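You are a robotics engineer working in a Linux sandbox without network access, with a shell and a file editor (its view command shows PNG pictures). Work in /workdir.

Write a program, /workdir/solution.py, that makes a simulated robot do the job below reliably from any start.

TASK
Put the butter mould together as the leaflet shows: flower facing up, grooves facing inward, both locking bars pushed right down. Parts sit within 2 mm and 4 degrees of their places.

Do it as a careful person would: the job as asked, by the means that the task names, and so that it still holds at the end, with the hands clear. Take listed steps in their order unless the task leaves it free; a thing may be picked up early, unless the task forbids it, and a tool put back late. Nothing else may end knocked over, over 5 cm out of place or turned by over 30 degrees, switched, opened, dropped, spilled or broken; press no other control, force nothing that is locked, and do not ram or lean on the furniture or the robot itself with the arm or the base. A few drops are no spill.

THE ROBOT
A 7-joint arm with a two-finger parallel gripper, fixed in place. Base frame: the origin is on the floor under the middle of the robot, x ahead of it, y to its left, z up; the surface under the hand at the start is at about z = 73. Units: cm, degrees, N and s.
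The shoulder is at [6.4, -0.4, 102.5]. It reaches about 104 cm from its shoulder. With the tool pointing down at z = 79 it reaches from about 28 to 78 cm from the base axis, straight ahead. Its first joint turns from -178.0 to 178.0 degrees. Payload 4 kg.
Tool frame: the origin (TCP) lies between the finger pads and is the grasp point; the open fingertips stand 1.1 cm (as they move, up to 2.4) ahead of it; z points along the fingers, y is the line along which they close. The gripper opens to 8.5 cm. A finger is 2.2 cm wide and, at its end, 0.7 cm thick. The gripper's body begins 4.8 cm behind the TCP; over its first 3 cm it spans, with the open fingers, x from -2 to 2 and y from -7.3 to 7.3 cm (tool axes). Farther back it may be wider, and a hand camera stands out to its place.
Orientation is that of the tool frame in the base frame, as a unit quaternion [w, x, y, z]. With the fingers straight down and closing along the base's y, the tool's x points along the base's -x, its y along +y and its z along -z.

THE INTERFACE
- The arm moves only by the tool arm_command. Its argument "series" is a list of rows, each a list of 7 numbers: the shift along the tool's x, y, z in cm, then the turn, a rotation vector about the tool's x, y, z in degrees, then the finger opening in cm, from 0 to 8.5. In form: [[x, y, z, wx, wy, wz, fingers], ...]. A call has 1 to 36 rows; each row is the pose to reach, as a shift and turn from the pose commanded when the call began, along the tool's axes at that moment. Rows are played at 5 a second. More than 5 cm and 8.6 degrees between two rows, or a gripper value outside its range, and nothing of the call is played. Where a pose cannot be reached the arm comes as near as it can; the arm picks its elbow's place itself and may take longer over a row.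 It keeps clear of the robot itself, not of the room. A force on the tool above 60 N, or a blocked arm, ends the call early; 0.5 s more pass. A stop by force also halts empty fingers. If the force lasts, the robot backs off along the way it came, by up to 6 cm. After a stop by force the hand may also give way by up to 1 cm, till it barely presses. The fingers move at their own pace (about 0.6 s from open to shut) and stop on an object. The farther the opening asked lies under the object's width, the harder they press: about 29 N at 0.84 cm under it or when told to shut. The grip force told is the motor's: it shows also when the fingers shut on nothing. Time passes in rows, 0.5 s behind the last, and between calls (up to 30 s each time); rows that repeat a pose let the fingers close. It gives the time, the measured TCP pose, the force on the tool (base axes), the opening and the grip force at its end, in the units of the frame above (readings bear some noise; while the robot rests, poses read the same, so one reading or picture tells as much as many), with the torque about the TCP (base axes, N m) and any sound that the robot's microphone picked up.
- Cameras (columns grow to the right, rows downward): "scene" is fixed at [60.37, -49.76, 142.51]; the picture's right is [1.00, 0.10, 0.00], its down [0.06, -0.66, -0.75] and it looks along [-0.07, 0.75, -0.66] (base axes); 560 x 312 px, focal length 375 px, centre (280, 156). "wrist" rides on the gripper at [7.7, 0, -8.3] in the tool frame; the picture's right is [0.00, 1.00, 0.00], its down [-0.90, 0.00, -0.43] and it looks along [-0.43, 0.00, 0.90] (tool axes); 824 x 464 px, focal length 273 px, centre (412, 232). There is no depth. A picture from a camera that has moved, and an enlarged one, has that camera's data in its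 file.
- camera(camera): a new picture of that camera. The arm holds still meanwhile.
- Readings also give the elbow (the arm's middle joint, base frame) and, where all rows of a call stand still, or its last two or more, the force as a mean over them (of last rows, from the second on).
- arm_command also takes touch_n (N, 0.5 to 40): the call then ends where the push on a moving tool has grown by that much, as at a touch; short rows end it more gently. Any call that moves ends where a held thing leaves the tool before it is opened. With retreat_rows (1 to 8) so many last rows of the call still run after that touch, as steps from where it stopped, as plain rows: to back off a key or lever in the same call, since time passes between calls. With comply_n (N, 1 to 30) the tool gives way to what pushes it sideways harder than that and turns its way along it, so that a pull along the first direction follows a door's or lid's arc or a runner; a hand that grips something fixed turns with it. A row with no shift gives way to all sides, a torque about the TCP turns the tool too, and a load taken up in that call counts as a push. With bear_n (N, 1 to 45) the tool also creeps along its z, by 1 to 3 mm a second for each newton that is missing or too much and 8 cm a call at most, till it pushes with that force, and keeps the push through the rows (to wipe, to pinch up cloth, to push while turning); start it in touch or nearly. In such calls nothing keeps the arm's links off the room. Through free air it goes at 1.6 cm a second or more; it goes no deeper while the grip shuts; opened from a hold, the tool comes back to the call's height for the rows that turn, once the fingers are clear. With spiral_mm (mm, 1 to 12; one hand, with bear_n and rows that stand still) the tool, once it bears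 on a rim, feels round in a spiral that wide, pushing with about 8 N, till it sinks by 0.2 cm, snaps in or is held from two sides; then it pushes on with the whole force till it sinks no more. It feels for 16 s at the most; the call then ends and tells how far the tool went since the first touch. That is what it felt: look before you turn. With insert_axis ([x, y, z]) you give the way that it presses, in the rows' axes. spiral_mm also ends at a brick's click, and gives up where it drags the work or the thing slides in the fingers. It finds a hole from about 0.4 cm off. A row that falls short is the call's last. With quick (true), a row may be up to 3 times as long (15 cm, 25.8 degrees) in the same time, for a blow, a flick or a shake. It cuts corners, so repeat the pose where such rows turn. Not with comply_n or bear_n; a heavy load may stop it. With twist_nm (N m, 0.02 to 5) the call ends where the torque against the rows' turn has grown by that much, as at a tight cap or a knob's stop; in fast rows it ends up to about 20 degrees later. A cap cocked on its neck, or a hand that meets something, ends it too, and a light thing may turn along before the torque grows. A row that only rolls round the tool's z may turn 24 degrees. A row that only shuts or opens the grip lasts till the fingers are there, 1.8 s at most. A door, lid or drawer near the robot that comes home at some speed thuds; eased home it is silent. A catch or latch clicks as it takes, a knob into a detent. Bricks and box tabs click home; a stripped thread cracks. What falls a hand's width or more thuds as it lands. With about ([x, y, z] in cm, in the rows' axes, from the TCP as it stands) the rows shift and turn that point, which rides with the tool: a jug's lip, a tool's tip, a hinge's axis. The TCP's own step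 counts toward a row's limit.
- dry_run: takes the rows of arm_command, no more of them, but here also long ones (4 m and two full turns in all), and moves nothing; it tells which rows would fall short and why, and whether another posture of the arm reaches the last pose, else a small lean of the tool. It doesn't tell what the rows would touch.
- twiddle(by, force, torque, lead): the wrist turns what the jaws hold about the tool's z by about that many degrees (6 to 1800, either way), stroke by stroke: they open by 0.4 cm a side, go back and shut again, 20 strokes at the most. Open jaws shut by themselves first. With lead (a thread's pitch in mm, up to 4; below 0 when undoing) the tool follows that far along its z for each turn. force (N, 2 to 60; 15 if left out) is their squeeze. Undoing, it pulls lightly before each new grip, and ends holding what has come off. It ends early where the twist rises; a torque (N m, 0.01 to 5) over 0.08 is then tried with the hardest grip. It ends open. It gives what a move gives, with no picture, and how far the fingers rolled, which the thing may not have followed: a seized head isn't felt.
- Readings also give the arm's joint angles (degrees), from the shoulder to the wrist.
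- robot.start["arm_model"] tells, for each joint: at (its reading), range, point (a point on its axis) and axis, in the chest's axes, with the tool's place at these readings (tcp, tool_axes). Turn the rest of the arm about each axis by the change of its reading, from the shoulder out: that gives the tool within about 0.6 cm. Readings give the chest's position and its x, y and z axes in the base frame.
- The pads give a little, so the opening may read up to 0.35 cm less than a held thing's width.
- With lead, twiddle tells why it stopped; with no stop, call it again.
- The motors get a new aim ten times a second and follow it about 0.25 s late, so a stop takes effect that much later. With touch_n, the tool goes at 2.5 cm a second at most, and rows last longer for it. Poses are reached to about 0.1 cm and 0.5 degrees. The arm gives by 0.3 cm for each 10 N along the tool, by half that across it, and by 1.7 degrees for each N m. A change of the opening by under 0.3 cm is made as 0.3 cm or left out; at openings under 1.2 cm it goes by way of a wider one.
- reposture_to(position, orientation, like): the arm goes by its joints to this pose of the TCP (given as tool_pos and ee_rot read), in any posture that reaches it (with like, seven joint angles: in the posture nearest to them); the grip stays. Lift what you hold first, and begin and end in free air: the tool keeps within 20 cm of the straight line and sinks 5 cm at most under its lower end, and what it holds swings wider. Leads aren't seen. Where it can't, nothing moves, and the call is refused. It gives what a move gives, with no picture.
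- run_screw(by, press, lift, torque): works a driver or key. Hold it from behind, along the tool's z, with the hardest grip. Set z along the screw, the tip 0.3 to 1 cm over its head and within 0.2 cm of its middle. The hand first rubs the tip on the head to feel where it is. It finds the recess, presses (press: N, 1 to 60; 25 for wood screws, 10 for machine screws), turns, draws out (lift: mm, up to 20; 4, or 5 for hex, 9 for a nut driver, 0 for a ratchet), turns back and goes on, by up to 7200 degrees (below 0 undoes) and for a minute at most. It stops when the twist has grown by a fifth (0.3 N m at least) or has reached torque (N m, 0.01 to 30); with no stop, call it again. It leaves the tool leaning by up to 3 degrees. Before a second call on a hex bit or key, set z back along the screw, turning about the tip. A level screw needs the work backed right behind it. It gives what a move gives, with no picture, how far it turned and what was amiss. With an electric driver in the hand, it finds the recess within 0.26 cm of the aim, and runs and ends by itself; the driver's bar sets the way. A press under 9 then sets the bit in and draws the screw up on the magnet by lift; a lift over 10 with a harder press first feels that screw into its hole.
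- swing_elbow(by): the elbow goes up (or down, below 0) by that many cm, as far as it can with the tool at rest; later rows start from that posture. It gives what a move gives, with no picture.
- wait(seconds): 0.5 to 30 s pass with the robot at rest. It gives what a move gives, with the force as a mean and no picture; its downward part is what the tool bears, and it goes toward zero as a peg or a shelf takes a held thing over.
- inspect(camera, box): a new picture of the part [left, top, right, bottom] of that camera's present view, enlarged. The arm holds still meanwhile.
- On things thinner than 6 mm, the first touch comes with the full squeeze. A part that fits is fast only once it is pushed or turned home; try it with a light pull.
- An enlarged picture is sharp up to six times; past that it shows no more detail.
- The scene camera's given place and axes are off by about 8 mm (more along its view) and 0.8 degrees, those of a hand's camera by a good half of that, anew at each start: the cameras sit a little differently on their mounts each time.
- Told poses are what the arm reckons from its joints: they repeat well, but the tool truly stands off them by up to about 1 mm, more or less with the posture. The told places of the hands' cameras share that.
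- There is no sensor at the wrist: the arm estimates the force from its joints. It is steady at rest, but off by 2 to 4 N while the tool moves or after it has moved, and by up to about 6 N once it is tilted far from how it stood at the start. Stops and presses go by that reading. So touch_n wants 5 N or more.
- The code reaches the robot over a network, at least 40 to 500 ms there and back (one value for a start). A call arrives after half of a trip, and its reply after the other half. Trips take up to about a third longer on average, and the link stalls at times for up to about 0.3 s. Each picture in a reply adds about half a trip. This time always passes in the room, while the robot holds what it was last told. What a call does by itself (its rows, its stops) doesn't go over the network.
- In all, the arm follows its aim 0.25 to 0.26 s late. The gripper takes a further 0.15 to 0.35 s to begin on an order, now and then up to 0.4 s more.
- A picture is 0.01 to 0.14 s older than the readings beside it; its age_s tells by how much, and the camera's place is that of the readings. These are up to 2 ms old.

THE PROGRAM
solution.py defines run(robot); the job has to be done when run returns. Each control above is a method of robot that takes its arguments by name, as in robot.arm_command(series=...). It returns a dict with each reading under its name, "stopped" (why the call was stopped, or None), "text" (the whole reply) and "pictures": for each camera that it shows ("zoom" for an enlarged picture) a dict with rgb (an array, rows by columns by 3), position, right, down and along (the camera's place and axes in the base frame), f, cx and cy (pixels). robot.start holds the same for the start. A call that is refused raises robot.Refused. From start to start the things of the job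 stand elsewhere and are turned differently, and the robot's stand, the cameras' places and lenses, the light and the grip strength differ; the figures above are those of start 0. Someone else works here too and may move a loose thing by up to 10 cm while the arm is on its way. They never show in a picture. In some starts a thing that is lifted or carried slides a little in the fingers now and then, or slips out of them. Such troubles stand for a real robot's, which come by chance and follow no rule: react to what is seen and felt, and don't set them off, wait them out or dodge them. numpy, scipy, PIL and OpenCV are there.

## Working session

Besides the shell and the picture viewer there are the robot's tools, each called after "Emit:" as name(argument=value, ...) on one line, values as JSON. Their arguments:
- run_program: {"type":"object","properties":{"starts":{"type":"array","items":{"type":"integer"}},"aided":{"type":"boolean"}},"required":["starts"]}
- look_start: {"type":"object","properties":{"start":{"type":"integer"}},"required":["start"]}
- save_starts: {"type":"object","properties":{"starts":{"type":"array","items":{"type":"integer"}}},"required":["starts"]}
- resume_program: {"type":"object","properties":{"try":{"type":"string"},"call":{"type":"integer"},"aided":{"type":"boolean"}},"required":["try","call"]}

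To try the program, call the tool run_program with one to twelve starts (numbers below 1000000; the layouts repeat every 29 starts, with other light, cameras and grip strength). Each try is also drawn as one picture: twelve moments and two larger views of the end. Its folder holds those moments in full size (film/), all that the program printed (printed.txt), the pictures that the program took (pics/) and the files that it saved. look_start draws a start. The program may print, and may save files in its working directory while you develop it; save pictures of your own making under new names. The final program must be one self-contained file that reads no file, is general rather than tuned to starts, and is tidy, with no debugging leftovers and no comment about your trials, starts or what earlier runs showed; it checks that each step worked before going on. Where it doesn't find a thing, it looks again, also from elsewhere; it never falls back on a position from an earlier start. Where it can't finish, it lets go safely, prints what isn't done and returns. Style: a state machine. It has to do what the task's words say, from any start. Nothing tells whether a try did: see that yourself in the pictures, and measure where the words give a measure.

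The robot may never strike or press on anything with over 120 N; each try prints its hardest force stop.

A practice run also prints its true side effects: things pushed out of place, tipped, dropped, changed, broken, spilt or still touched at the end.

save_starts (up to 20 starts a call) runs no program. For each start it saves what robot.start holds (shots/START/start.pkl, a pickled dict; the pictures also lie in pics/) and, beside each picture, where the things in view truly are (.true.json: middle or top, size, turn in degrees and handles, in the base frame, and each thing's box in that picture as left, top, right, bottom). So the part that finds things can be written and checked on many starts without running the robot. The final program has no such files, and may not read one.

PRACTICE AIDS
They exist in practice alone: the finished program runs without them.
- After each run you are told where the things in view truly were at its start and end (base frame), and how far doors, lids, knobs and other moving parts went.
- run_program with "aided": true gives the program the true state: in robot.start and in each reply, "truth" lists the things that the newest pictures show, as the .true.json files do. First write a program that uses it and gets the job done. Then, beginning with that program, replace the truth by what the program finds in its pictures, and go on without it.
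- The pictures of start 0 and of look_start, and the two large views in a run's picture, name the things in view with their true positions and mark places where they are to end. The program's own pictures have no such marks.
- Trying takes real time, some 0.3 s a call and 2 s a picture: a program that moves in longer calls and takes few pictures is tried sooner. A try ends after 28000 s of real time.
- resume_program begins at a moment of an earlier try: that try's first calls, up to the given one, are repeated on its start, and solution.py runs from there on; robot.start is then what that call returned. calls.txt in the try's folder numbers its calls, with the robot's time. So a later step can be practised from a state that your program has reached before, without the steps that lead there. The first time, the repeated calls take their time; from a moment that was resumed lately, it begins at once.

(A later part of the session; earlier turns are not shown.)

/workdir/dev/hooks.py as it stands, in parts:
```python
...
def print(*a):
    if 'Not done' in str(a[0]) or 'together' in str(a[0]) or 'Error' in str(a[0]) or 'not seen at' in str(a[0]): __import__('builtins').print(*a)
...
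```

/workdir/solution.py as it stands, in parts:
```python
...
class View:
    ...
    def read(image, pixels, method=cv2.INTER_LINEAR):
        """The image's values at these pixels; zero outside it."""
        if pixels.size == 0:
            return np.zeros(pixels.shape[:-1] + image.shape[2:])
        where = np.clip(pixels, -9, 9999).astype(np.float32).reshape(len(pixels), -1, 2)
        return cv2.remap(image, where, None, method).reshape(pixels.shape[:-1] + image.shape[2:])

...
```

```bash
cd /workdir; cat src/2_vision.py
```

```text
# ----------------------------------------------------------------------------
# Vision: the shapes' edges are fitted to the pictures
# ----------------------------------------------------------------------------

FLARE = 20  # added to pixel values before their logarithm is taken, to keep the grain of dark spots down


def camera_pose(picture):
    result = pose(picture["position"])
    axes = np.c_[picture["right"], picture["down"], picture["along"]]
    result[:3, :3] = Rotation.from_matrix(axes).as_matrix()
    return result


class Camera:
    """One camera: its told place on what carries it, the error of that place, and its colour cast."""

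    def __init__(self, name, picture, carrier=np.eye(4)):
        self.name, self.picture = name, picture
        self.mount, self.error = inverse(carrier) @ camera_pose(picture), np.eye(4)
        self.cast = np.array([-0.09, -0.01])

    def window(self, points, carrier):
        """The part of the picture that shows these points; without points, all of it."""
        size = np.array(self.picture["rgb"].shape[1::-1])
        if points is None:
            return [0, 0, *size.tolist()]
        local = apply(inverse(carrier @ self.mount @ self.error), points)
        pixels = local[:, :2] / np.maximum(local[:, 2:], 1) * self.picture["f"]
        pixels += [self.picture["cx"], self.picture["cy"]]
        low = np.clip(pixels.min(0) - size / 80, 0, size - size / 6)
        high = np.clip(pixels.max(0) + size / 80, low + size / 6, size)
        return [int(v) for v in (*low, *high)]


class View:
    """One picture. Its drift is the small error of the camera's pose at that moment."""

    def __init__(self, picture, camera):
        self.camera, self.told, self.drift = camera, camera_pose(picture), np.eye(4)
        self.f, self.middle = picture["f"], np.array([picture["cx"], picture["cy"]]) - 0.5
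        self.image = cv2.GaussianBlur(np.log(picture["rgb"].astype(np.float32) + FLARE), (0, 0), 0.8)
        self.size = np.array(self.image.shape[1::-1])
        self.clear = np.ones(self.image.shape[:2], np.float32)
        self.table_level = self.over_table = None

    @property
    def pose(self):
        return self.told @ self.camera.error @ self.drift

    @property
    def tool(self):
        """The tool's true pose when the hand camera took this view."""
        return self.pose @ inverse(self.camera.mount @ self.camera.error)

    def mask(self, pieces):
        """Leaves out what these convex pieces of the robot cover; each is given by points."""
        mask = np.zeros(self.image.shape[:2], np.uint8)
        for points in pieces:
            pixels, depth = self.project(points)
            if (depth > 0.5).sum() > 2:
                cv2.fillConvexPoly(mask, cv2.convexHull(pixels[depth > 0.5].astype(np.int32)), 1)
        self.clear = 1 - cv2.dilate(mask, np.ones((5, 5), np.uint8)).astype(np.float32)

    def mask_fingers(self, gap):
        boxes = [*finger_boxes(gap), HAND_BOXES[0] + [[0, 0, 0], [0.6, 0, 0]]]
        self.mask(apply(self.tool, box_skin(b + [[-0.12], [0.12]], 2.0)) for b in boxes)

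    def project(self, points):
        local = apply(inverse(self.pose), points)
        return local[..., :2] / np.maximum(local[..., 2:], 0.1) * self.f + self.middle, local[..., 2]

    def at_heights(self, pixels, heights):
        """The points at these heights that lie behind these pixels."""
        eye, rays = self.pose[:3, 3], (pixels - self.middle) / self.f @ self.pose[:3, :2].T + self.pose[:3, 2]
        return eye + (np.subtract(heights, eye[2]) / np.minimum(rays[..., 2], -0.1))[..., None] * rays

    @staticmethod
    def read(image, pixels, method=cv2.INTER_LINEAR):
        """The image's values at these pixels; zero outside it."""
        if pixels.size == 0:
            return np.zeros(pixels.shape[:-1] + image.shape[2:])
        where = np.clip(pixels, -9, 9999).astype(np.float32).reshape(len(pixels), -1, 2)
        return cv2.remap(image, where, None, method).reshape(pixels.shape[:-1] + image.shape[2:])

    def in_frame(self, pixels, depth):
        inside = ((pixels > 5) & (pixels < self.size - 6)).all(-1) & (depth > 2)
        return inside & (self.read(self.clear, pixels) > 0.99)

    def shows(self, points, bodies):
        """Which points are in the picture and behind neither a finger nor a body."""
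        seen = self.in_frame(*self.project(points))
        eye = self.pose[:3, 3]
        for body in bodies:
            seen[seen] = ~body.hides(points[seen], eye)
        return seen

    def tone(self, colours, name):
        """How far these colours are those of light wood, dark wood or any wood: 0 to 1."""
        vivid = np.maximum(1.14 * (1 - FLARE * np.exp(-colours[..., 1])), 0.5)
        red = (colours[..., 0] - colours[..., 1]) / vivid - self.camera.cast[0]
        yellow = (colours[..., 1] - colours[..., 2]) / vivid - self.camera.cast[1]
        wood = ramp(red + yellow, 0.18, 0.34)
        if name == "wood" or self.table_level is None:
            return wood
        light = ramp(colours[..., 1] - self.table_level + 3 * (yellow - red), -0.45, -0.05)
        return wood * (light if name == "light" else 1 - light)


def edge_field(image, blur):
    """Edge strength (0 to 1) as a vector at twice the edge's angle, so that both polarities agree."""
    dx = cv2.Sobel(image, cv2.CV_32F, 1, 0, scale=1 / 8)
    dy = cv2.Sobel(image, cv2.CV_32F, 0, 1, scale=1 / 8)
    field = np.dstack([(dx * dx - dy * dy).sum(2), 2 * (dx * dy).sum(2)])
    field = cv2.GaussianBlur(field, (0, 0), 0.7)
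    strength = norm(field)[..., None] + 1e-12
    return cv2.GaussianBlur(field / strength ** 0.5 / (strength ** 0.5 + 0.05), (0, 0), blur)


def doubled(normals):
    return np.stack([normals[..., 0] ** 2 - normals[..., 1] ** 2, 2 * normals[..., 0] * normals[..., 1]], -1)


def rounded_edges(body, eye):
    """Where the body's bevelled edges appear from the eye, in the body's frame."""
    shape = body.shape
    facing = np.einsum("nij,nj->ni", shape.normals, apply(inverse(body.pose), eye) - shape.points)
    share = np.where((facing > 0).all(1, keepdims=True), 1.0, abs(facing[:, ::-1]) + 1e-9)
    share /= norm(share)[:, None]
    return shape.points + shape.bevel * np.einsum("ni,nij->nj", share - 1, shape.normals)


def screen_normals(view, points, tangents):
    """Pixels, depths, unit normals and pixels per cm of edge points."""
    pixels, depth = view.project(points)
    along = (view.project(points + 0.01 * tangents)[0] - pixels) / 0.01
    scale = norm(along) + 1e-9
    return pixels, depth, along[..., ::-1] * [1, -1] / scale[..., None], scale


def edge_response(view, field, points, tangents):
    """How far the picture has an edge at each of these points, running along its tangent."""
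    pixels, _, normals, _ = screen_normals(view, points, tangents)
    return (view.read(field, pixels) * doubled(normals)).sum(-1)


def find_edges(view, pixels, normals, radius):
    """Offset (pixels) and strength of the likeliest edge along each normal, within about the radius."""
    offsets = np.arange(-1, 1.001, 1 / 32)[None] * np.maximum(2 * radius + 1.5, 8)[:, None]
    spacing = offsets[:, 1] - offsets[:, 0]
    line = pixels[:, None] + offsets[..., None] * normals[:, None]
    along = (normals[:, ::-1] * [1, -1])[:, None]
    profile = sum(view.read(view.image, line + k * along, cv2.INTER_CUBIC) for k in (-2, 0, 2)) / 3
    slope = norm(np.gradient(profile, axis=1)) / spacing[:, None]
    peaks = (slope >= np.roll(slope, 1, 1)) & (slope > np.roll(slope, -1, 1)) & (slope > 0.012)
    peaks &= (abs(offsets) < 2 * radius[:, None]) & (view.read(view.clear, line) > 0.99)
    merit = peaks * slope ** 0.7 * np.exp(-0.5 * (offsets / radius[:, None]) ** 2)
    rows, best = np.arange(len(pixels)), 1 + merit[:, 1:-1].argmax(1)
    before, peak, after = (slope[rows, best + k] for k in (-1, 0, 1))
    fraction = np.clip(0.5 * (before - after) / (before - 2 * peak + after - 1e-9), -1, 1)
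    return offsets[rows, best] + fraction * spacing, peak * (merit[rows, best] > 0)


def match_edges(view, bodies, others, radius):
    """For each body, its edge points that stand alone in the view, and where the picture has them."""
    eye, parts = view.pose[:3, 3], []
    for i, body in enumerate(bodies):
        shape = body.shape
        seen = view.shows(apply(body.pose, shape.points), list(bodies) + list(others))
        local = rounded_edges(body, eye)[seen]
        pixels, depth, normals, scale = screen_normals(
            view, apply(body.pose, local), shape.tangents[seen] @ body.pose[:3, :3].T)
        parts.append((np.full(len(local), i), shape.labels[seen] + 10000 * i, local,
                      pixels, depth, normals, scale * shape.step))
    owner, label, local, pixels, depth, normals, spacing = map(np.concatenate, zip(*parts))
    if len(pixels) < 8:
        return []
    near = cKDTree(pixels).query(pixels, 7)[1]
    apart = pixels[near] - pixels[:, None]
    crowded = ((label[near] != label[:, None]) & (abs((normals[near] * normals[:, None]).sum(-1)) > 0.9)
               & (abs((apart * normals[:, None]).sum(-1)) < 2.2) & (norm(apart) < spacing[:, None] + 2))
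    usable = ~crowded.any(1) & (spacing > 0.8)
    offset, strength = find_edges(view, pixels, normals, np.clip(radius * view.f / depth, 1.0, 24))
    matches = []
    for i, body in enumerate(bodies):
        own = usable & (owner == i)
        if own.any():
            matches.append((body, local[own], pixels[own] + offset[own, None] * normals[own],
                            normals[own], offset[own], strength[own], view.f / depth[own]))
    return matches


def fit(views, free, fixed=(), others=(), radii=(0.3, 0.2, 0.12, 0.08), drift=None, calibrate=False):
    """Adjusts poses until the model's edges lie on those in the views.

    free maps bodies to the expected size of their six pose errors. Fixed bodies are matched but stay
    where they are; others only hide things. With drift (six sizes again) each view's pose is adjusted
    too, and with calibrate the hand camera's mounting error.
    """
    unknowns = [(body, "pose", body.pose, spread) for body, spread in free.items()]
    if drift is not None:
        unknowns += [(view, "drift", np.eye(4), drift) for view in views]
    if calibrate:
        unknowns.append((views[0].camera, "error", np.eye(4), [0.5] * 3 + [0.6] * 3))
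    slots = {u[0]: slice(6 * i, 6 * i + 6) for i, u in enumerate(unknowns)}
    stiffness = 1 / np.concatenate([u[3] for u in unknowns]) ** 2
    for radius in radii:
        blocks = []
        for view in views:
            to_camera = inverse(view.pose)
            for body, local, _, normals, offset, strength, scale in match_edges(
                    view, list(free) + list(fixed), others, radius):
                placed = to_camera @ body.pose
                point = apply(placed, local)
                pull = np.c_[normals, -(normals * point[:, :2]).sum(1) / point[:, 2]] * scale[:, None]
                rows = np.zeros((len(local), len(stiffness)))
                if body in slots:
                    own = pull @ placed[:3, :3]
                    rows[:, slots[body]] = np.c_[own, np.radians(np.cross(local, own))]
                for thing in (view, view.camera):
                    if thing in slots:
                        rows[:, slots[thing]] = -np.c_[pull, np.radians(np.cross(point, pull))]
                weight = strength / (strength + 0.04) / (0.6 + (0.03 * scale) ** 2)
                blocks.append((rows, offset, weight, np.maximum(0.4 * radius * scale, 0.5)))
        if not blocks:
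            return
        rows, offset, weight, tolerance = map(np.concatenate, zip(*blocks))
        strayed = np.concatenate([between(prior, getattr(thing, name)) for thing, name, prior, _ in unknowns])
        step = np.zeros(len(stiffness))
        for slack in (3, 2, 1.4, 1, 1):
            robust = weight / (1 + ((rows @ step - offset) / (slack * tolerance)) ** 2)
            step = np.linalg.solve(rows.T @ (rows * robust[:, None]) + np.diag(stiffness),
                                   rows.T @ (robust * offset) - stiffness * strayed)
        for thing, name, _, _ in unknowns:
            setattr(thing, name, getattr(thing, name) @ pose(*step[slots[thing]].reshape(2, 3)))


def edge_support(views, body, others):
    """The share of the body's visible edges that the views have."""
    edges = [ramp(strength, 0.012, 0.04) * ramp(abs(offset) - 0.03 * scale, 1.2, 0.5)
             for view in views for *_, offset, strength, scale in match_edges(view, [body], others, 0.1)]
    return float(np.concatenate(edges).mean()) if sum(map(len, edges)) >= 20 else 0.0


def support(views, body, others=()):
    """How well the views bear the body out, 0 to 1: its edges must be there, and its colour."""
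    shape, tones = body.shape, []
    points = apply(body.pose, shape.face_points)
    for view in views:
        seen = view.shows(points, [body] + list(others))
        colours = view.read(view.image, view.project(points[seen])[0])
        upward, flanks = shape.face_normals[seen] @ body.pose[2, :3] > 0.7, view.tone(colours, "wood")
        if shape.tone == "dark" and view.table_level is not None:
            flanks = np.maximum(flanks, ramp(view.table_level - colours[:, 1], 0.45, 0.7))
        tones.append(np.where(upward, view.tone(colours, shape.tone), flanks))
    if sum(map(len, tones)) < 4:
        return 0.0
    colour = 1 if shape.tone == "any" else ramp(np.concatenate(tones).mean(), 0.3, 0.75)
    return edge_support(views, body, others) * float(colour)


def search_upright(views, shape, floor, centre, reach, count, others=()):
    """Likeliest poses of a shape that stands on a level floor, by the outline of its top."""
    cell, radius, top = 0.25, norm(shape.size) / 2, shape.bounds[1, 2]
    on_top = shape.points[:, 2] > top - 0.01
    outline, tangents = shape.points[on_top], shape.tangents[on_top]
    faces = shape.face_points[shape.face_points[:, 2] > top - 0.01]

    half = int(radius / cell) + 2
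    line = np.arange(-int(reach / cell) - half, int(reach / cell) + half + 1) * cell
    plane = np.dstack([*np.meshgrid(centre[0] + line, centre[1] + line), np.full([len(line)] * 2, floor + top)])
    total, count_seen = np.zeros(plane.shape, np.float32), np.zeros(plane.shape[:2], np.float32)
    for view in views:
        pixels, depth = view.project(plane)
        seen = view.in_frame(pixels, depth)
        for body in others:
            seen[seen] = ~body.hides(plane[seen], view.pose[:3, 3])
        seen = cv2.erode(seen.astype(np.float32), np.ones((3, 3)))
        shrink = view.f * cell / max(np.median(depth), 10)
        flat = view.read(cv2.GaussianBlur(view.image, (0, 0), max(0.3 * shrink, 0.1)), pixels)
        total += seen[..., None] * np.dstack([edge_field(flat, 0.7), view.tone(flat, shape.tone) - 0.5])
        count_seen += seen
    evidence = total / (count_seen[..., None] + 0.3)

    best = np.full([len(line) - 2 * half] * 2, -9.0, np.float32)
    best_yaw = np.zeros_like(best)
    for yaw in np.arange(0, 180, min(5, 20 / radius)):
        turn = pose(turn=(0, 0, yaw))
        template = np.zeros((2 * half + 1, 2 * half + 1, 3), np.float32)
        x, y = np.rint(apply(turn, outline)[:, :2] / cell + half).astype(int).T
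        np.add.at(template[..., :2], (y, x), -doubled(apply(turn, tangents)) / len(outline))
        x, y = np.rint(apply(turn, faces)[:, :2] / cell + half).astype(int).T
        np.add.at(template[..., 2], (y, x), 0.5 / len(faces))
        score = cv2.matchTemplate(evidence, template, cv2.TM_CCORR)
        best_yaw[score > best] = yaw
        best = np.maximum(best, score)
    peaks = np.argwhere(best == cv2.dilate(best, np.ones((7, 7))))
    peaks = peaks[np.argsort(-best[tuple(peaks.T)])[:count]]
    return [pose((*plane[y + half, x + half, :2], floor), (0, 0, best_yaw[y, x])) for y, x in peaks]


def search_poses(views, shape, poses, others=(), blur=0.15):
    """The one of these similar poses, the first being typical, at which the shape's edges fit the views best."""
    poses, scores = np.array(poses), 0
    typical = Body(shape, poses[0])
    for view in views:
        seen = view.shows(apply(typical.pose, shape.points), [typical] + list(others))
        if not seen.any():
            continue
        depth = np.median(view.project(apply(typical.pose, shape.points[seen]))[1])
        field = edge_field(view.image, float(np.clip(blur * view.f / depth, 1, 8))) * view.clear[..., None]
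        points = np.einsum("pij,nj->pni", poses[:, :3, :3], shape.points[seen]) + poses[:, None, :3, 3]
        tangents = np.einsum("pij,nj->pni", poses[:, :3, :3], shape.tangents[seen])
        scores = scores + edge_response(view, field, points, tangents).sum(1)
    return poses[np.argmax(scores)] if np.ndim(scores) else typical.pose


# A part that has fallen may lie in any way. It is found from straight edges that several views agree on.


def strange_lines(view, bodies, count):
    """The longest straight edges of wood over the table that belong to none of the bodies."""
    strange = view.over_table * np.uint8(view.clear)
    for body in bodies:
        points = apply(body.pose, body.shape.points)
        seen = view.shows(points, bodies)
        half = 0.6 * body.shape.step * body.shape.tangents[seen] @ body.pose[:3, :3].T
        pixels = view.project(np.stack([points[seen] - half, points[seen] + half], 1))[0]
        cv2.polylines(strange, list(np.rint(pixels).astype(np.int32)), False, 0, 5)
    detector = cv2.createLineSegmentDetector(quant=1.2)
    found = [detector.detect(np.uint8((view.image[..., c] - 2.9) * 93))[0] for c in (0, 2)]
    lines = np.concatenate([np.zeros((0, 1, 4))] + [f for f in found if f is not None]).reshape(-1, 2, 2)
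    chosen = []
    for a, b in lines[np.argsort(-norm(lines[:, 1] - lines[:, 0]))]:
        pixels, aside = np.linspace(a, b, 12), 3 * (b - a)[::-1] * [1, -1] / norm(b - a)
        if len(chosen) < count and view.read(strange, pixels).mean() > 0.5 and max(
                view.tone(view.read(view.image, pixels + s * aside), "wood").mean() for s in SIDES) > 0.5:
            chosen.append((a, b))
            cv2.line(strange, np.rint(a).astype(int), np.rint(b).astype(int), 0, 3)
    return chosen


def strange_edges(views, fields, bodies, floor, longest):
    """Those lines as pairs of points in the room, at the heights where the other views have them too."""
    heights, shares = floor + np.arange(0, 20, 0.25), np.linspace(0.1, 0.9, 6)[:, None]
    edges = []
    for view in views:
        for line in strange_lines(view, bodies, 20):
            a, b = np.broadcast_arrays(view.at_heights(line[0], heights)[None],
                                       view.at_heights(line[1], heights)[:, None])
            likely = (norm(b - a) > 1.5) & (norm(b - a) < longest + 0.5)
            if likely.any():
                a, along = a[likely], (b - a)[likely]
                points = a[:, None] + shares * along[:, None]
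                score = sum(edge_response(other, field, points, along[:, None]).mean(1)
                            for other, field in zip(views, fields) if other is not view)
                best = score.argmax()
                if min(body.distance(points[best]).max() for body in bodies) > 0.3:
                    edges.append((score[best] * norm(along[best]) ** 0.3, a[best], a[best] + along[best]))
    return [edge[1:] for edge in sorted(edges, key=lambda edge: -edge[0])[:24]]


def search_fallen(views, shape, floor, count, others):
    """Likeliest poses, in any stance, of the shape's main block: it has a corner at an end of a strange edge."""
    fields = [edge_field(view.image, 2.0) * view.clear[..., None] for view in views]
    block = Shape("block", shape.solids[:1], step=shape.size.max() / 9)
    size, poses = block.size, []
    for edge in strange_edges(views, fields, others, floor, size.max()):
        length = norm(edge[1] - edge[0])
        for (a, b), order in itertools.product((edge, edge[::-1]), map(list, itertools.permutations(range(3)))):
            if 0.3 * size[order[0]] < length < size[order[0]] + 0.5:
                first = Rotation.from_rotvec(turn_onto([1, 0, 0], b - a), degrees=True)
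                axes = (first * Rotation.from_euler("x", np.arange(0, 360, 4)[:, None], degrees=True)).as_matrix()
                where = np.tile(np.eye(4), (len(axes), 1, 1))
                where[:, :3, order] = axes * np.linalg.det(np.eye(3)[order])
                where[:, :3, 3] = a + axes @ (size[order] / 2 - [0.05, 0.08, 0.08]) - where[:, :3, :3] @ block.centre
                poses += list(where[(where[:, 2, :3] @ corners(block.bounds).T + where[:, 2, 3:]).min(1) > floor - 0.6])
    if not poses:
        return []
    poses, scores = np.array(poses), 0
    points = np.einsum("pij,nj->pni", poses[:, :3, :3], block.points) + poses[:, None, :3, 3]
    tangents = np.einsum("pij,nj->pni", poses[:, :3, :3], block.tangents)
    middles = poses[:, :3, :3] @ block.centre + poses[:, :3, 3]
    inner = (points[:, ::3] - middles[:, None]) * 0.7 + middles[:, None]
    for view, field in zip(views, fields):
        eyes = np.einsum("pij,pi->pj", poses[:, :3, :3], view.pose[:3, 3] - poses[:, :3, 3])
        facing = (np.einsum("nij,pnj->pni", block.normals, eyes[:, None] - block.points) > 0).any(-1)
        wood = view.tone(view.read(view.image, view.project(inner)[0]), "wood").mean(1)
        scores = scores + wood * (edge_response(view, field, points, tangents) * facing).sum(1) / facing.sum(1)
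    outlines, best = abs(points - middles[:, None]).max(1), []
    while len(best) < count and scores.max() > 0:
        i = scores.argmax()
        best.append(poses[i])
        scores[norm(middles - middles[i]) + norm(outlines - outlines[i]) < 0.8] = 0
    return best
```

```bash
cd /workdir; cp solution.py dev/final_v2.py; md5sum solution.py; ls runs/025_start101; python - <<'E'
import ast,re,collections
src=open('/workdir/solution.py').read()
tree=ast.parse(src)
names=collections.Counter(re.findall(r'[A-Za-z_][A-Za-z_0-9]*',src))
states={'untwist','orient','calibrate','choose','approach','grasp','carry','align','lower','release','press','check','verify','drag','recover','search','report','run'}
for n in ast.walk(tree):
    if isinstance(n,(ast.FunctionDef,ast.ClassDef)) and names[n.name]<2 and n.name not in states and not n.name.startswith('__'): print('unused def',n.name)
    if isinstance(n,ast.Name) and isinstance(n.ctx,ast.Store) and names[n.id]<2 and n.id!='_': print('unused name',n.id)
    if isinstance(n,ast.Attribute) and isinstance(n.ctx,ast.Store) and names[n.attr]<2: print('unused attr',n.attr)
E
```

```text
946176753f9e10e241952d03679f2700  solution.py
calls.txt
film
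film.png
pics
printed.txt
solution.py
```

Emit:
run_program(starts=[200,201,202,203,204,205,206,207,208,209,210,211])

```text
start 200: the program ran to its end; ended at 340 s after 152 calls; force stops 0; side effects: none; picture: runs/034_start200/film.png
truly, at the start (base frame, cm): carved flower block middle [65.3, -4.4, 74.1], turned -27.0 degrees; long grooved board middle [40.1, 37.8, 77.4], turned -134.0 degrees; short end board middle [68.8, 13.4, 76.9], turned -77.0 degrees; dark locking bar middle [43.5, 17.7, 74.5], turned 151.0 degrees; long grooved board middle [44.4, 33.6, 77.4], turned 46.0 degrees; short end board middle [70.1, 7.5, 76.9], turned -77.0 degrees; dark locking bar middle [53.7, 8.2, 74.5], turned -110.0 degrees; slotted end rest middle [69.5, 10.5, 74.2], turned -77.0 degrees; slotted side rest middle [42.2, 35.7, 74.2], turned -44.0 degrees
truly, at the end (base frame, cm): carved flower block middle [54.1, 24.4, 75.7], turned -45.0 degrees; long grooved board middle [56.6, 26.9, 77.8], turned 135.0 degrees; short end board middle [50.2, 28.3, 78.3], turned -45.0 degrees; dark locking bar middle [59.4, 19.1, 80.9], turned 135.0 degrees; long grooved board middle [51.6, 21.9, 77.8], turned -45.0 degrees; short end board middle [58.0, 20.5, 78.3], turned -45.0 degrees; dark locking bar middle [48.9, 29.6, 80.9], turned -45.0 degrees; leaflet middle [68.5, 39.0, 86.3], turned -47.0 degrees; slotted side rest middle [42.2, 35.8, 74.2], turned -44.0 degrees; slotted end rest middle [69.3, 10.6, 74.2], turned -79.0 degrees
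The butter mould is put together.

start 201: the program ran to its end; ended at 397 s after 167 calls; force stops 0; side effects: none; picture: runs/034_start201/film.png
truly, at the start (base frame, cm): carved flower block middle [75.6, 6.5, 74.1], turned -26.0 degrees; long grooved board middle [40.6, 42.0, 77.4], turned -131.0 degrees; short end board middle [77.1, 17.5, 76.9], turned -18.0 degrees; dark locking bar middle [63.3, 14.1, 74.5], turned 84.0 degrees; long grooved board middle [45.1, 38.1, 77.4], turned 49.0 degrees; short end board middle [82.7, 15.7, 76.9], turned -18.0 degrees; dark locking bar middle [57.0, 10.1, 74.5], turned 35.0 degrees; slotted side rest middle [42.8, 40.1, 74.2], turned -41.0 degrees
truly, at the end (base frame, cm): carved flower block middle [64.7, 27.9, 75.7], turned -45.0 degrees; long grooved board middle [67.2, 30.4, 77.8], turned 135.0 degrees; short end board middle [60.9, 31.8, 78.3], turned -45.0 degrees; dark locking bar middle [59.5, 33.2, 80.9], turned 135.0 degrees; long grooved board middle [62.2, 25.5, 77.8], turned -45.0 degrees; short end board middle [68.6, 24.1, 78.3], turned -45.0 degrees; dark locking bar middle [70.0, 22.7, 80.9], turned 135.0 degrees; leaflet middle [78.3, 44.9, 86.3], turned -45.0 degrees; slotted end rest middle [79.8, 16.6, 74.2], turned -19.0 degrees; slotted side rest middle [42.8, 40.1, 74.2], turned -41.0 degrees
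The butter mould is put together.

start 202: the program ran to its end; ended at 330 s after 151 calls; force stops 0; side effects: none; picture: runs/034_start202/film.png
truly, at the start (base frame, cm): carved flower block middle [74.2, -1.8, 74.1], turned -51.0 degrees; long grooved board middle [34.9, 41.7, 77.4], turned -136.0 degrees; short end board middle [60.4, 10.5, 76.9], turned -45.0 degrees; dark locking bar middle [44.2, 33.6, 74.5], turned -66.0 degrees; long grooved board middle [39.0, 37.4, 77.4], turned 44.0 degrees; short end board middle [64.6, 6.2, 76.9], turned -45.0 degrees; dark locking bar middle [46.4, 12.3, 74.5], turned -132.0 degrees; slotted end rest middle [62.5, 8.4, 74.2], turned -45.0 degrees; gold cone disc middle [76.9, -16.1, 76.0], turned -45.0 degrees; silver cone disc middle [83.1, -10.0, 76.0], turned -45.0 degrees; leaflet middle [72.6, 34.3, 86.3], turned -45.0 degrees; gold cone disc middle [89.2, -3.8, 76.0], turned -45.0 degrees; silver cone disc middle [83.1, -22.3, 76.0], turned -45.0 degrees
truly, at the end (base frame, cm): carved flower block middle [54.1, 24.4, 75.7], turned -45.0 degrees; long grooved board middle [56.6, 26.9, 77.8], turned 135.0 degrees; short end board middle [50.3, 28.3, 78.3], turned -45.0 degrees; dark locking bar middle [59.3, 19.2, 80.9], turned -45.0 degrees; long grooved board middle [51.6, 21.9, 77.8], turned -45.0 degrees; short end board middle [58.0, 20.6, 78.3], turned -45.0 degrees; dark locking bar middle [48.8, 29.6, 80.9], turned -45.0 degrees; leaflet middle [72.6, 34.3, 86.3], turned -45.0 degrees; slotted end rest middle [62.3, 8.5, 74.2], turned -47.0 degrees; slotted side rest middle [37.0, 39.5, 74.2], turned -47.0 degrees
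The butter mould is put together.

start 203: the program ran to its end; ended at 292 s after 152 calls; force stops 0; side effects: none; picture: runs/034_start203/film.png
truly, at the start (base frame, cm): carved flower block middle [73.1, -3.3, 74.1], turned 144.0 degrees; long grooved board middle [36.3, 40.6, 77.4], turned -129.0 degrees; short end board middle [72.1, 11.8, 76.9], turned -17.0 degrees; dark locking bar middle [41.7, 24.1, 74.5], turned 92.0 degrees; long grooved board middle [40.9, 36.8, 77.4], turned 51.0 degrees; short end board middle [77.9, 10.1, 76.9], turned -17.0 degrees; dark locking bar middle [54.2, 13.3, 74.5], turned 72.0 degrees; slotted side rest middle [38.6, 38.7, 74.2], turned -39.0 degrees
truly, at the end (base frame, cm): carved flower block middle [57.6, 27.9, 75.7], turned 135.0 degrees; long grooved board middle [60.1, 30.4, 77.8], turned 135.0 degrees; short end board middle [53.8, 31.8, 78.3], turned -45.0 degrees; dark locking bar middle [52.4, 33.2, 80.9], turned 135.0 degrees; long grooved board middle [55.1, 25.5, 77.8], turned -45.0 degrees; short end board middle [61.5, 24.1, 78.3], turned -45.0 degrees; dark locking bar middle [62.8, 22.7, 80.9], turned 135.0 degrees; leaflet middle [77.6, 34.1, 86.3], turned -40.0 degrees; slotted side rest middle [38.5, 38.7, 74.2], turned -39.0 degrees; slotted end rest middle [74.5, 11.1, 74.2], turned -17.0 degrees
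The butter mould is put together.

start 204: the program ran to its end; ended at 381 s after 169 calls; force stops 0; side effects: none; picture: runs/034_start204/film.png
truly, at the start (base frame, cm): carved flower block middle [65.6, 6.4, 74.1], turned -21.0 degrees; long grooved board middle [30.4, 52.6, 77.4], turned -126.0 degrees; short end board middle [61.9, 25.9, 76.9], turned -53.0 degrees; dark locking bar middle [36.7, 31.9, 74.5], turned 101.0 degrees; long grooved board middle [35.2, 49.1, 77.4], turned 54.0 degrees; short end board middle [65.5, 21.2, 76.9], turned -53.0 degrees; dark locking bar middle [52.3, 22.4, 74.5], turned 80.0 degrees; gold cone disc middle [73.4, -5.5, 76.0], turned -45.0 degrees; silver cone disc middle [79.6, -11.7, 76.0], turned -45.0 degrees
truly, at the end (base frame, cm): carved flower block middle [50.5, 35.0, 75.7], turned -45.0 degrees; long grooved board middle [53.0, 37.5, 77.8], turned 135.0 degrees; short end board middle [46.7, 38.9, 78.3], turned -45.0 degrees; dark locking bar middle [55.8, 29.8, 80.9], turned 135.0 degrees; long grooved board middle [48.1, 32.5, 77.8], turned -45.0 degrees; short end board middle [54.5, 31.2, 78.3], turned -45.0 degrees; dark locking bar middle [45.3, 40.2, 80.9], turned -45.0 degrees; leaflet middle [64.7, 50.2, 86.3], turned -46.0 degrees; slotted end rest middle [63.7, 23.5, 74.2], turned -53.0 degrees; slotted side rest middle [32.8, 50.8, 74.2], turned -37.0 degrees
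carry: the part slipped out of the fingers
The butter mould is put together.

start 205: the program ran to its end; ended at 371 s after 172 calls; force stops 0; side effects: none; picture: runs/034_start205/film.png
truly, at the start (base frame, cm): carved flower block middle [69.7, -4.1, 74.1], turned -39.0 degrees; long grooved board middle [36.9, 42.0, 77.4], turned -153.0 degrees; short end board middle [65.3, 13.2, 76.9], turned -53.0 degrees; dark locking bar middle [44.8, 21.6, 74.5], turned 147.0 degrees; long grooved board middle [39.6, 36.6, 77.4], turned 27.0 degrees; short end board middle [68.9, 8.4, 76.9], turned -53.0 degrees; dark locking bar middle [54.6, 10.4, 74.5], turned -93.0 degrees; slotted side rest middle [38.3, 39.3, 74.2], turned -63.0 degrees; leaflet middle [67.9, 44.6, 86.3], turned -38.0 degrees
truly, at the end (base frame, cm): carved flower block middle [57.6, 27.9, 75.7], turned -45.0 degrees; long grooved board middle [60.1, 30.4, 77.8], turned 135.0 degrees; short end board middle [53.8, 31.8, 78.3], turned -45.0 degrees; dark locking bar middle [62.8, 22.7, 80.9], turned 135.0 degrees; long grooved board middle [55.2, 25.4, 77.8], turned -45.0 degrees; short end board middle [61.5, 24.1, 78.3], turned -45.0 degrees; dark locking bar middle [52.4, 33.1, 80.9], turned -45.0 degrees; leaflet middle [67.9, 44.6, 86.3], turned -38.0 degrees; slotted end rest middle [67.1, 10.8, 74.2], turned -53.0 degrees; slotted side rest middle [38.3, 39.3, 74.2], turned -63.0 degrees
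The butter mould is put together.

start 206: the program ran to its end; ended at 306 s after 153 calls; force stops 0; side effects: none; picture: runs/034_start206/film.png
truly, at the start (base frame, cm): carved flower block middle [62.9, 6.7, 74.1], turned -18.0 degrees; long grooved board middle [28.1, 50.1, 77.4], turned -127.0 degrees; short end board middle [68.3, 18.8, 76.9], turned -51.0 degrees; dark locking bar middle [36.7, 40.0, 74.5], turned 116.0 degrees; long grooved board middle [33.0, 46.6, 77.4], turned 53.0 degrees; short end board middle [72.1, 14.2, 76.9], turned -51.0 degrees; dark locking bar middle [51.0, 19.5, 74.5], turned -116.0 degrees; slotted side rest middle [30.6, 48.4, 74.2], turned -37.0 degrees; leaflet middle [66.1, 47.1, 86.3], turned -49.0 degrees; slotted end rest middle [70.2, 16.5, 74.2], turned -51.0 degrees
truly, at the end (base frame, cm): carved flower block middle [50.5, 35.0, 75.7], turned -45.0 degrees; long grooved board middle [53.0, 37.5, 77.8], turned 135.0 degrees; short end board middle [46.7, 38.9, 78.3], turned -45.0 degrees; dark locking bar middle [45.3, 40.3, 80.9], turned 135.0 degrees; long grooved board middle [48.1, 32.6, 77.8], turned -45.0 degrees; short end board middle [54.4, 31.2, 78.3], turned -45.0 degrees; dark locking bar middle [55.8, 29.8, 80.9], turned -45.0 degrees; leaflet middle [66.1, 47.1, 86.3], turned -49.0 degrees; slotted side rest middle [30.6, 48.4, 74.2], turned -37.0 degrees; slotted end rest middle [70.3, 16.4, 74.2], turned -51.0 degrees
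The butter mould is put together.

start 207: the program ran to its end; ended at 334 s after 156 calls; force stops 0; side effects: none; picture: runs/034_start207/film.png
truly, at the start (base frame, cm): carved flower block middle [68.3, 13.3, 74.1], turned -51.0 degrees; long grooved board middle [40.5, 44.3, 77.4], turned -105.0 degrees; short end board middle [79.7, 15.5, 76.9], turned -61.0 degrees; dark locking bar middle [44.8, 27.5, 74.5], turned 37.0 degrees; long grooved board middle [46.3, 42.8, 77.4], turned 75.0 degrees; short end board middle [82.7, 10.2, 76.9], turned -61.0 degrees; dark locking bar middle [54.1, 17.0, 74.5], turned 44.0 degrees; gold cone disc middle [84.0, -9.1, 76.0], turned -45.0 degrees; silver cone disc middle [90.2, -15.2, 76.0], turned -45.0 degrees
truly, at the end (base frame, cm): carved flower block middle [61.2, 31.5, 75.7], turned -45.0 degrees; long grooved board middle [63.6, 34.0, 77.8], turned 135.0 degrees; short end board middle [57.3, 35.4, 78.3], turned -45.0 degrees; dark locking bar middle [66.4, 26.2, 80.9], turned 135.0 degrees; long grooved board middle [58.7, 29.0, 77.8], turned -45.0 degrees; short end board middle [65.0, 27.6, 78.3], turned -45.0 degrees; dark locking bar middle [55.9, 36.7, 80.9], turned 135.0 degrees; leaflet middle [74.1, 50.0, 86.3], turned -45.0 degrees; slotted side rest middle [43.4, 43.6, 74.2], turned -15.0 degrees; slotted end rest middle [81.3, 12.6, 74.2], turned -61.0 degrees
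The butter mould is put together.

start 208: the program ran to its end; ended at 317 s after 163 calls; force stops 0; side effects: none; picture: runs/034_start208/film.png
truly, at the start (base frame, cm): carved flower block middle [63.4, 10.8, 74.1], turned 96.0 degrees; long grooved board middle [27.6, 49.6, 77.4], turned -125.0 degrees; short end board middle [64.5, 26.6, 76.9], turned -58.0 degrees; dark locking bar middle [24.2, 36.3, 74.5], turned 38.0 degrees; long grooved board middle [32.5, 46.2, 77.4], turned 55.0 degrees; short end board middle [67.7, 21.5, 76.9], turned -58.0 degrees; dark locking bar middle [36.8, 30.0, 74.5], turned 26.0 degrees; slotted side rest middle [30.1, 47.9, 74.2], turned -35.0 degrees; slotted end rest middle [66.1, 24.0, 74.2], turned -58.0 degrees; leaflet middle [60.7, 53.5, 86.3], turned -49.0 degrees
truly, at the end (base frame, cm): carved flower block middle [50.5, 35.0, 75.7], turned -45.0 degrees; long grooved board middle [53.0, 37.5, 77.8], turned 135.0 degrees; short end board middle [46.7, 38.9, 78.3], turned -45.0 degrees; dark locking bar middle [45.4, 40.2, 80.9], turned -45.0 degrees; long grooved board middle [48.1, 32.5, 77.8], turned -45.0 degrees; short end board middle [54.5, 31.2, 78.3], turned -45.0 degrees; dark locking bar middle [55.8, 29.8, 80.9], turned -45.0 degrees; leaflet middle [60.7, 53.5, 86.3], turned -49.0 degrees; slotted end rest middle [66.1, 24.0, 74.2], turned -58.0 degrees; slotted side rest middle [30.1, 47.9, 74.2], turned -35.0 degrees
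The butter mould is put together.

start 209: the program ran to its end; ended at 334 s after 160 calls; force stops 0; side effects: none; picture: runs/034_start209/film.png
truly, at the start (base frame, cm): carved flower block middle [62.8, 12.6, 74.1], turned 134.0 degrees; long grooved board middle [33.1, 50.4, 77.4], turned -143.0 degrees; short end board middle [65.8, 24.2, 76.9], turned -46.0 degrees; dark locking bar middle [35.1, 30.1, 74.5], turned 56.0 degrees; long grooved board middle [36.7, 45.6, 77.4], turned 37.0 degrees; short end board middle [70.0, 19.9, 76.9], turned -46.0 degrees; dark locking bar middle [49.2, 19.3, 74.5], turned -10.0 degrees; slotted end rest middle [67.9, 22.1, 74.2], turned -46.0 degrees; gold cone disc middle [73.4, -5.5, 76.0], turned -45.0 degrees
truly, at the end (base frame, cm): carved flower block middle [50.6, 35.0, 75.7], turned 135.0 degrees; long grooved board middle [53.0, 37.5, 77.8], turned 135.0 degrees; short end board middle [46.7, 38.9, 78.3], turned -45.0 degrees; dark locking bar middle [55.8, 29.8, 80.9], turned 135.0 degrees; long grooved board middle [48.1, 32.5, 77.8], turned -45.0 degrees; short end board middle [54.5, 31.2, 78.3], turned -45.0 degrees; dark locking bar middle [45.3, 40.2, 80.9], turned -45.0 degrees; leaflet middle [62.6, 53.0, 86.3], turned -48.0 degrees; slotted side rest middle [34.9, 48.1, 74.2], turned -53.0 degrees; slotted end rest middle [67.8, 22.1, 74.2], turned -46.0 degrees
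The butter mould is put together.

start 210: the program ran to its end; ended at 427 s after 192 calls; force stops 0; side effects: none; picture: runs/034_start210/film.png
truly, at the start (base frame, cm): carved flower block middle [70.1, 10.7, 74.1], turned -59.0 degrees; long grooved board middle [40.2, 54.1, 77.4], turned -141.0 degrees; short end board middle [78.9, 22.5, 76.9], turned -54.0 degrees; dark locking bar middle [43.5, 27.2, 74.5], turned -95.0 degrees; long grooved board middle [44.0, 49.4, 77.4], turned 39.0 degrees; short end board middle [82.4, 17.6, 76.9], turned -54.0 degrees; dark locking bar middle [55.5, 21.5, 74.5], turned -124.0 degrees; slotted side rest middle [42.1, 51.7, 74.2], turned -51.0 degrees
truly, at the end (base frame, cm): carved flower block middle [57.6, 35.0, 75.7], turned -45.0 degrees; long grooved board middle [60.1, 37.5, 77.8], turned 135.0 degrees; short end board middle [53.8, 38.9, 78.3], turned -45.0 degrees; dark locking bar middle [52.4, 40.3, 80.9], turned -45.0 degrees; long grooved board middle [55.1, 32.6, 77.8], turned -45.0 degrees; short end board middle [61.5, 31.2, 78.3], turned -45.0 degrees; dark locking bar middle [62.8, 29.8, 80.9], turned -45.0 degrees; leaflet middle [74.5, 49.3, 86.3], turned -44.0 degrees; slotted side rest middle [42.1, 51.7, 74.2], turned -50.0 degrees; slotted end rest middle [80.6, 20.1, 74.2], turned -55.0 degrees
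approach: the locking bar is not where it was
approach: the locking bar is not where it was
approach: the locking bar is not where it was
The butter mould is put together.

start 211: the program ran to its end; ended at 307 s after 164 calls; force stops 0; side effects: none; picture: runs/034_start211/film.png
truly, at the start (base frame, cm): carved flower block middle [67.8, 10.1, 74.1], turned 164.0 degrees; long grooved board middle [37.2, 50.9, 77.4], turned -130.0 degrees; short end board middle [76.0, 20.1, 76.9], turned -32.0 degrees; dark locking bar middle [45.4, 32.4, 74.5], turned 179.0 degrees; long grooved board middle [41.8, 47.1, 77.4], turned 50.0 degrees; short end board middle [81.2, 16.9, 76.9], turned -32.0 degrees; dark locking bar middle [60.0, 20.4, 74.5], turned -73.0 degrees; slotted side rest middle [39.5, 49.0, 74.2], turned -40.0 degrees
truly, at the end (base frame, cm): carved flower block middle [57.6, 35.0, 75.7], turned 135.0 degrees; long grooved board middle [60.1, 37.5, 77.8], turned 135.0 degrees; short end board middle [53.8, 38.9, 78.3], turned -45.0 degrees; dark locking bar middle [52.4, 40.2, 80.9], turned 135.0 degrees; long grooved board middle [55.1, 32.6, 77.8], turned -45.0 degrees; short end board middle [61.5, 31.2, 78.3], turned -45.0 degrees; dark locking bar middle [62.8, 29.8, 80.9], turned -45.0 degrees; leaflet middle [72.1, 48.4, 86.3], turned -41.0 degrees; slotted side rest middle [39.5, 49.0, 74.2], turned -40.0 degrees; slotted end rest middle [78.6, 18.5, 74.2], turned -32.0 degrees
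The butter mould is put together.
```

View /workdir/runs/034_start210/film.png

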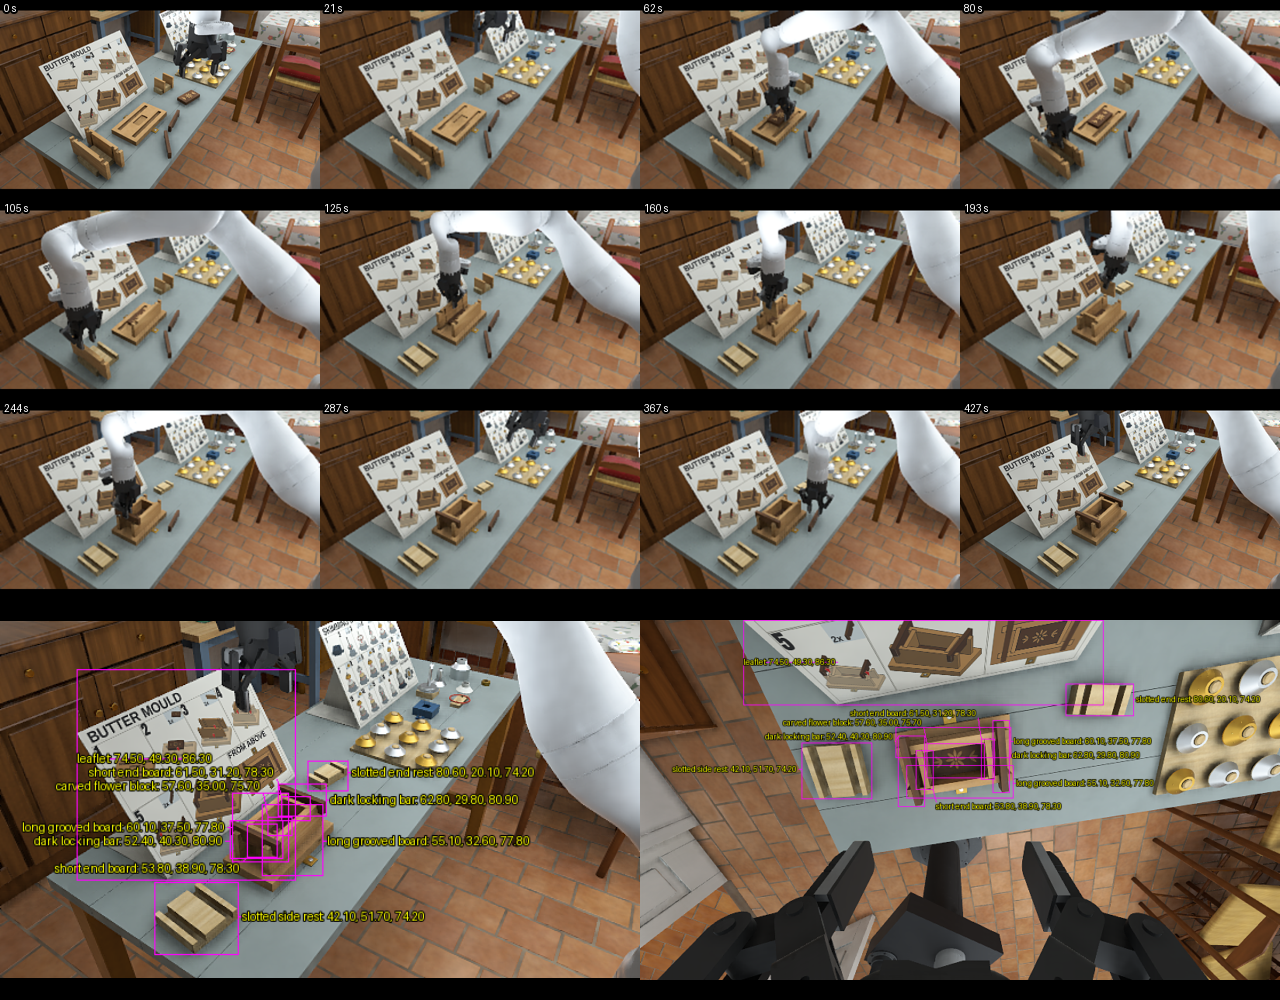

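View /workdir/runs/034_start204/film.png

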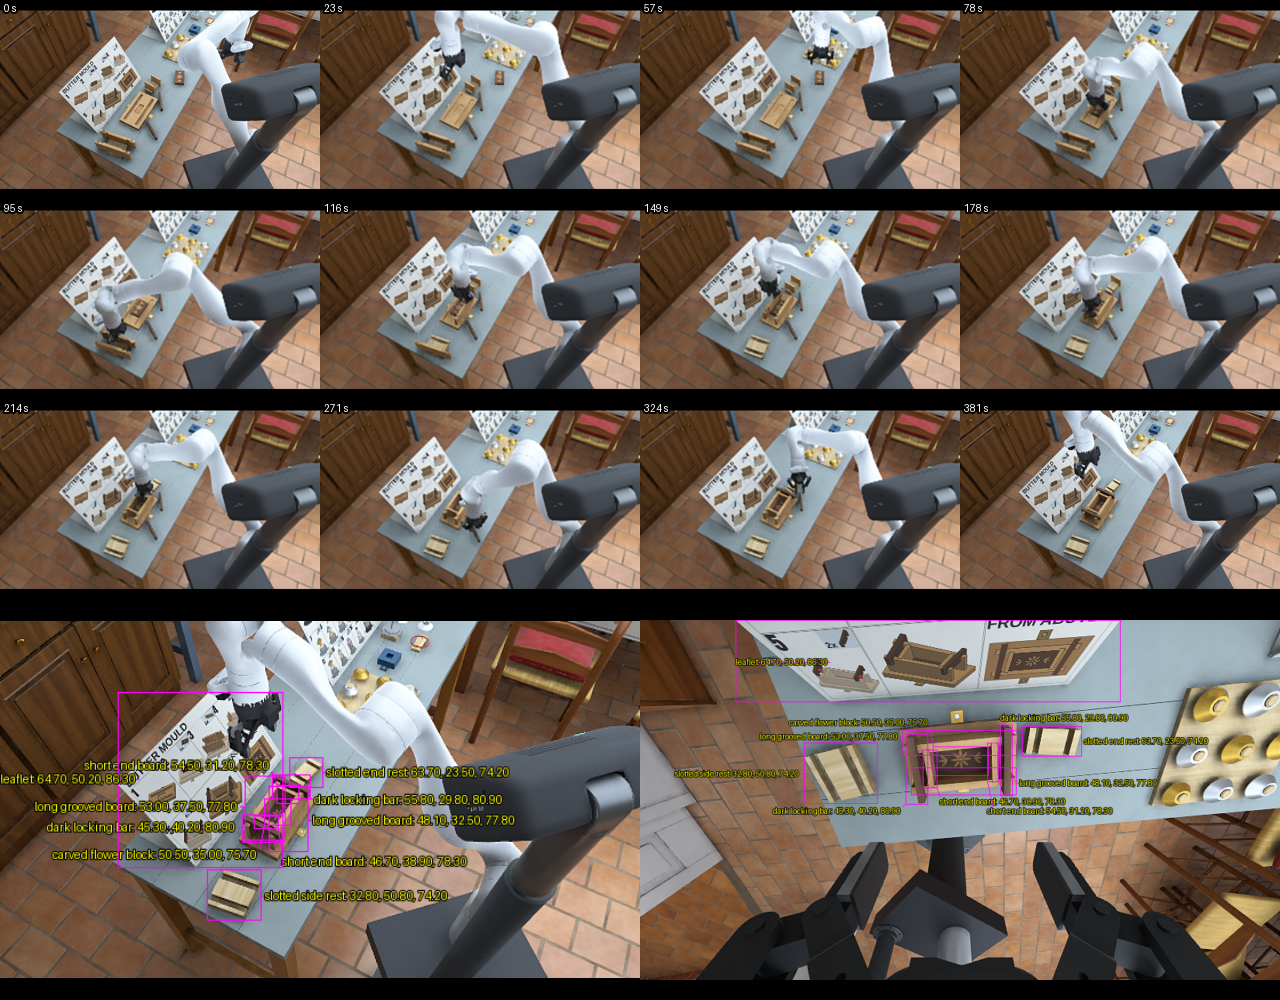

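```bash
cd /workdir; md5sum solution.py dev/final_v2.py runs/034_start210/solution.py; ls runs/034_start210/pics | grep png | tr '\n' ' '; echo; ls runs/034_start210/film | tr '\n' ' '; echo; awk '{printf "%s:%s:%s ", $1,$2,substr($4,1,3)}' runs/034_start210/calls.txt | tr ' ' '\n' | sed -n '100,165p' | tr '\n' ' '
```

```text
946176753f9e10e241952d03679f2700  solution.py
946176753f9e10e241952d03679f2700  dev/final_v2.py
946176753f9e10e241952d03679f2700  runs/034_start210/solution.py
000_scene.png 000_wrist.png 003_zoom.png 005_zoom.png 008_zoom.png 009_zoom.png 011_zoom.png 012_zoom.png 015_zoom.png 017_zoom.png 020_zoom.png 027_zoom.png 028_zoom.png 030_zoom.png 031_zoom.png 038_zoom.png 039_zoom.png 042_zoom.png 049_zoom.png 050_zoom.png 052_zoom.png 053_zoom.png 059_zoom.png 060_zoom.png 062_zoom.png 070_zoom.png 071_zoom.png 073_zoom.png 074_zoom.png 084_zoom.png 085_zoom.png 088_zoom.png 094_zoom.png 095_zoom.png 097_zoom.png 099_zoom.png 105_zoom.png 106_zoom.png 109_zoom.png 115_zoom.png 116_zoom.png 118_zoom.png 119_zoom.png 129_zoom.png 130_zoom.png 132_zoom.png 138_zoom.png 139_zoom.png 142_zoom.png 143_zoom.png 153_zoom.png 154_zoom.png 157_zoom.png 160_zoom.png 162_zoom.png 165_zoom.png 167_zoom.png 170_zoom.png 173_zoom.png 175_zoom.png 177_zoom.png 180_zoom.png 183_zoom.png 187_zoom.png 189_zoom.png 191_zoom.png 193_zoom.png 197_zoom.png 202_zoom.png 203_zoom.png 205_zoom.png 206_zoom.png 220_zoom.png 221_zoom.png 223_zoom.png 225_zoom.png 227_zoom.png 229_zoom.png 
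00_0s.png 01_21s.png 02_62s.png 03_80s.png 04_105s.png 05_125s.png 06_160s.png 07_193s.png 08_244s.png 09_287s.png 10_367s.png 11_427s.png 
100:212.5:arm 101:214.8:arm 102:217.7:arm 103:218.0:ins 104:218.3:ins 105:228.5:arm 106:228.8:ins 107:231.5:arm 108:233.9:arm 109:236.0:arm 110:239.6:arm 111:239.8:ins 112:240.2:ins 113:243.8:arm 114:244.0:ins 115:244.4:ins 116:247.9:arm 117:250.2:arm 118:252.8:arm 119:255.2:arm 120:256.9:arm 121:260.5:arm 122:263.0:arm 123:265.3:arm 124:265.6:ins 125:265.9:ins 126:271.8:arm 127:272.1:ins 128:275.9:arm 129:281.0:arm 130:281.2:ins 131:284.2:arm 132:284.5:ins 133:287.1:arm 134:287.3:ins 135:290.2:arm 136:290.4:ins 137:303.1:arm 138:303.3:ins 139:306.7:arm 140:311.9:arm 141:312.1:ins 142:315.1:arm 143:315.3:ins 144:318.0:arm 145:318.3:ins 146:321.2:arm 147:321.4:ins 148:333.7:arm 149:335.7:swi 150:336.0:ins 151:339.6:arm 152:344.5:arm 153:344.8:ins 154:347.8:arm 155:348.0:ins 156:350.7:arm 157:350.9:ins 158:353.8:arm 159:354.1:ins 160:366.6:arm 161:368.2:swi 162:368.4:ins 163:371.3:arm 164:373.6:arm 165:375.7:arm 
```

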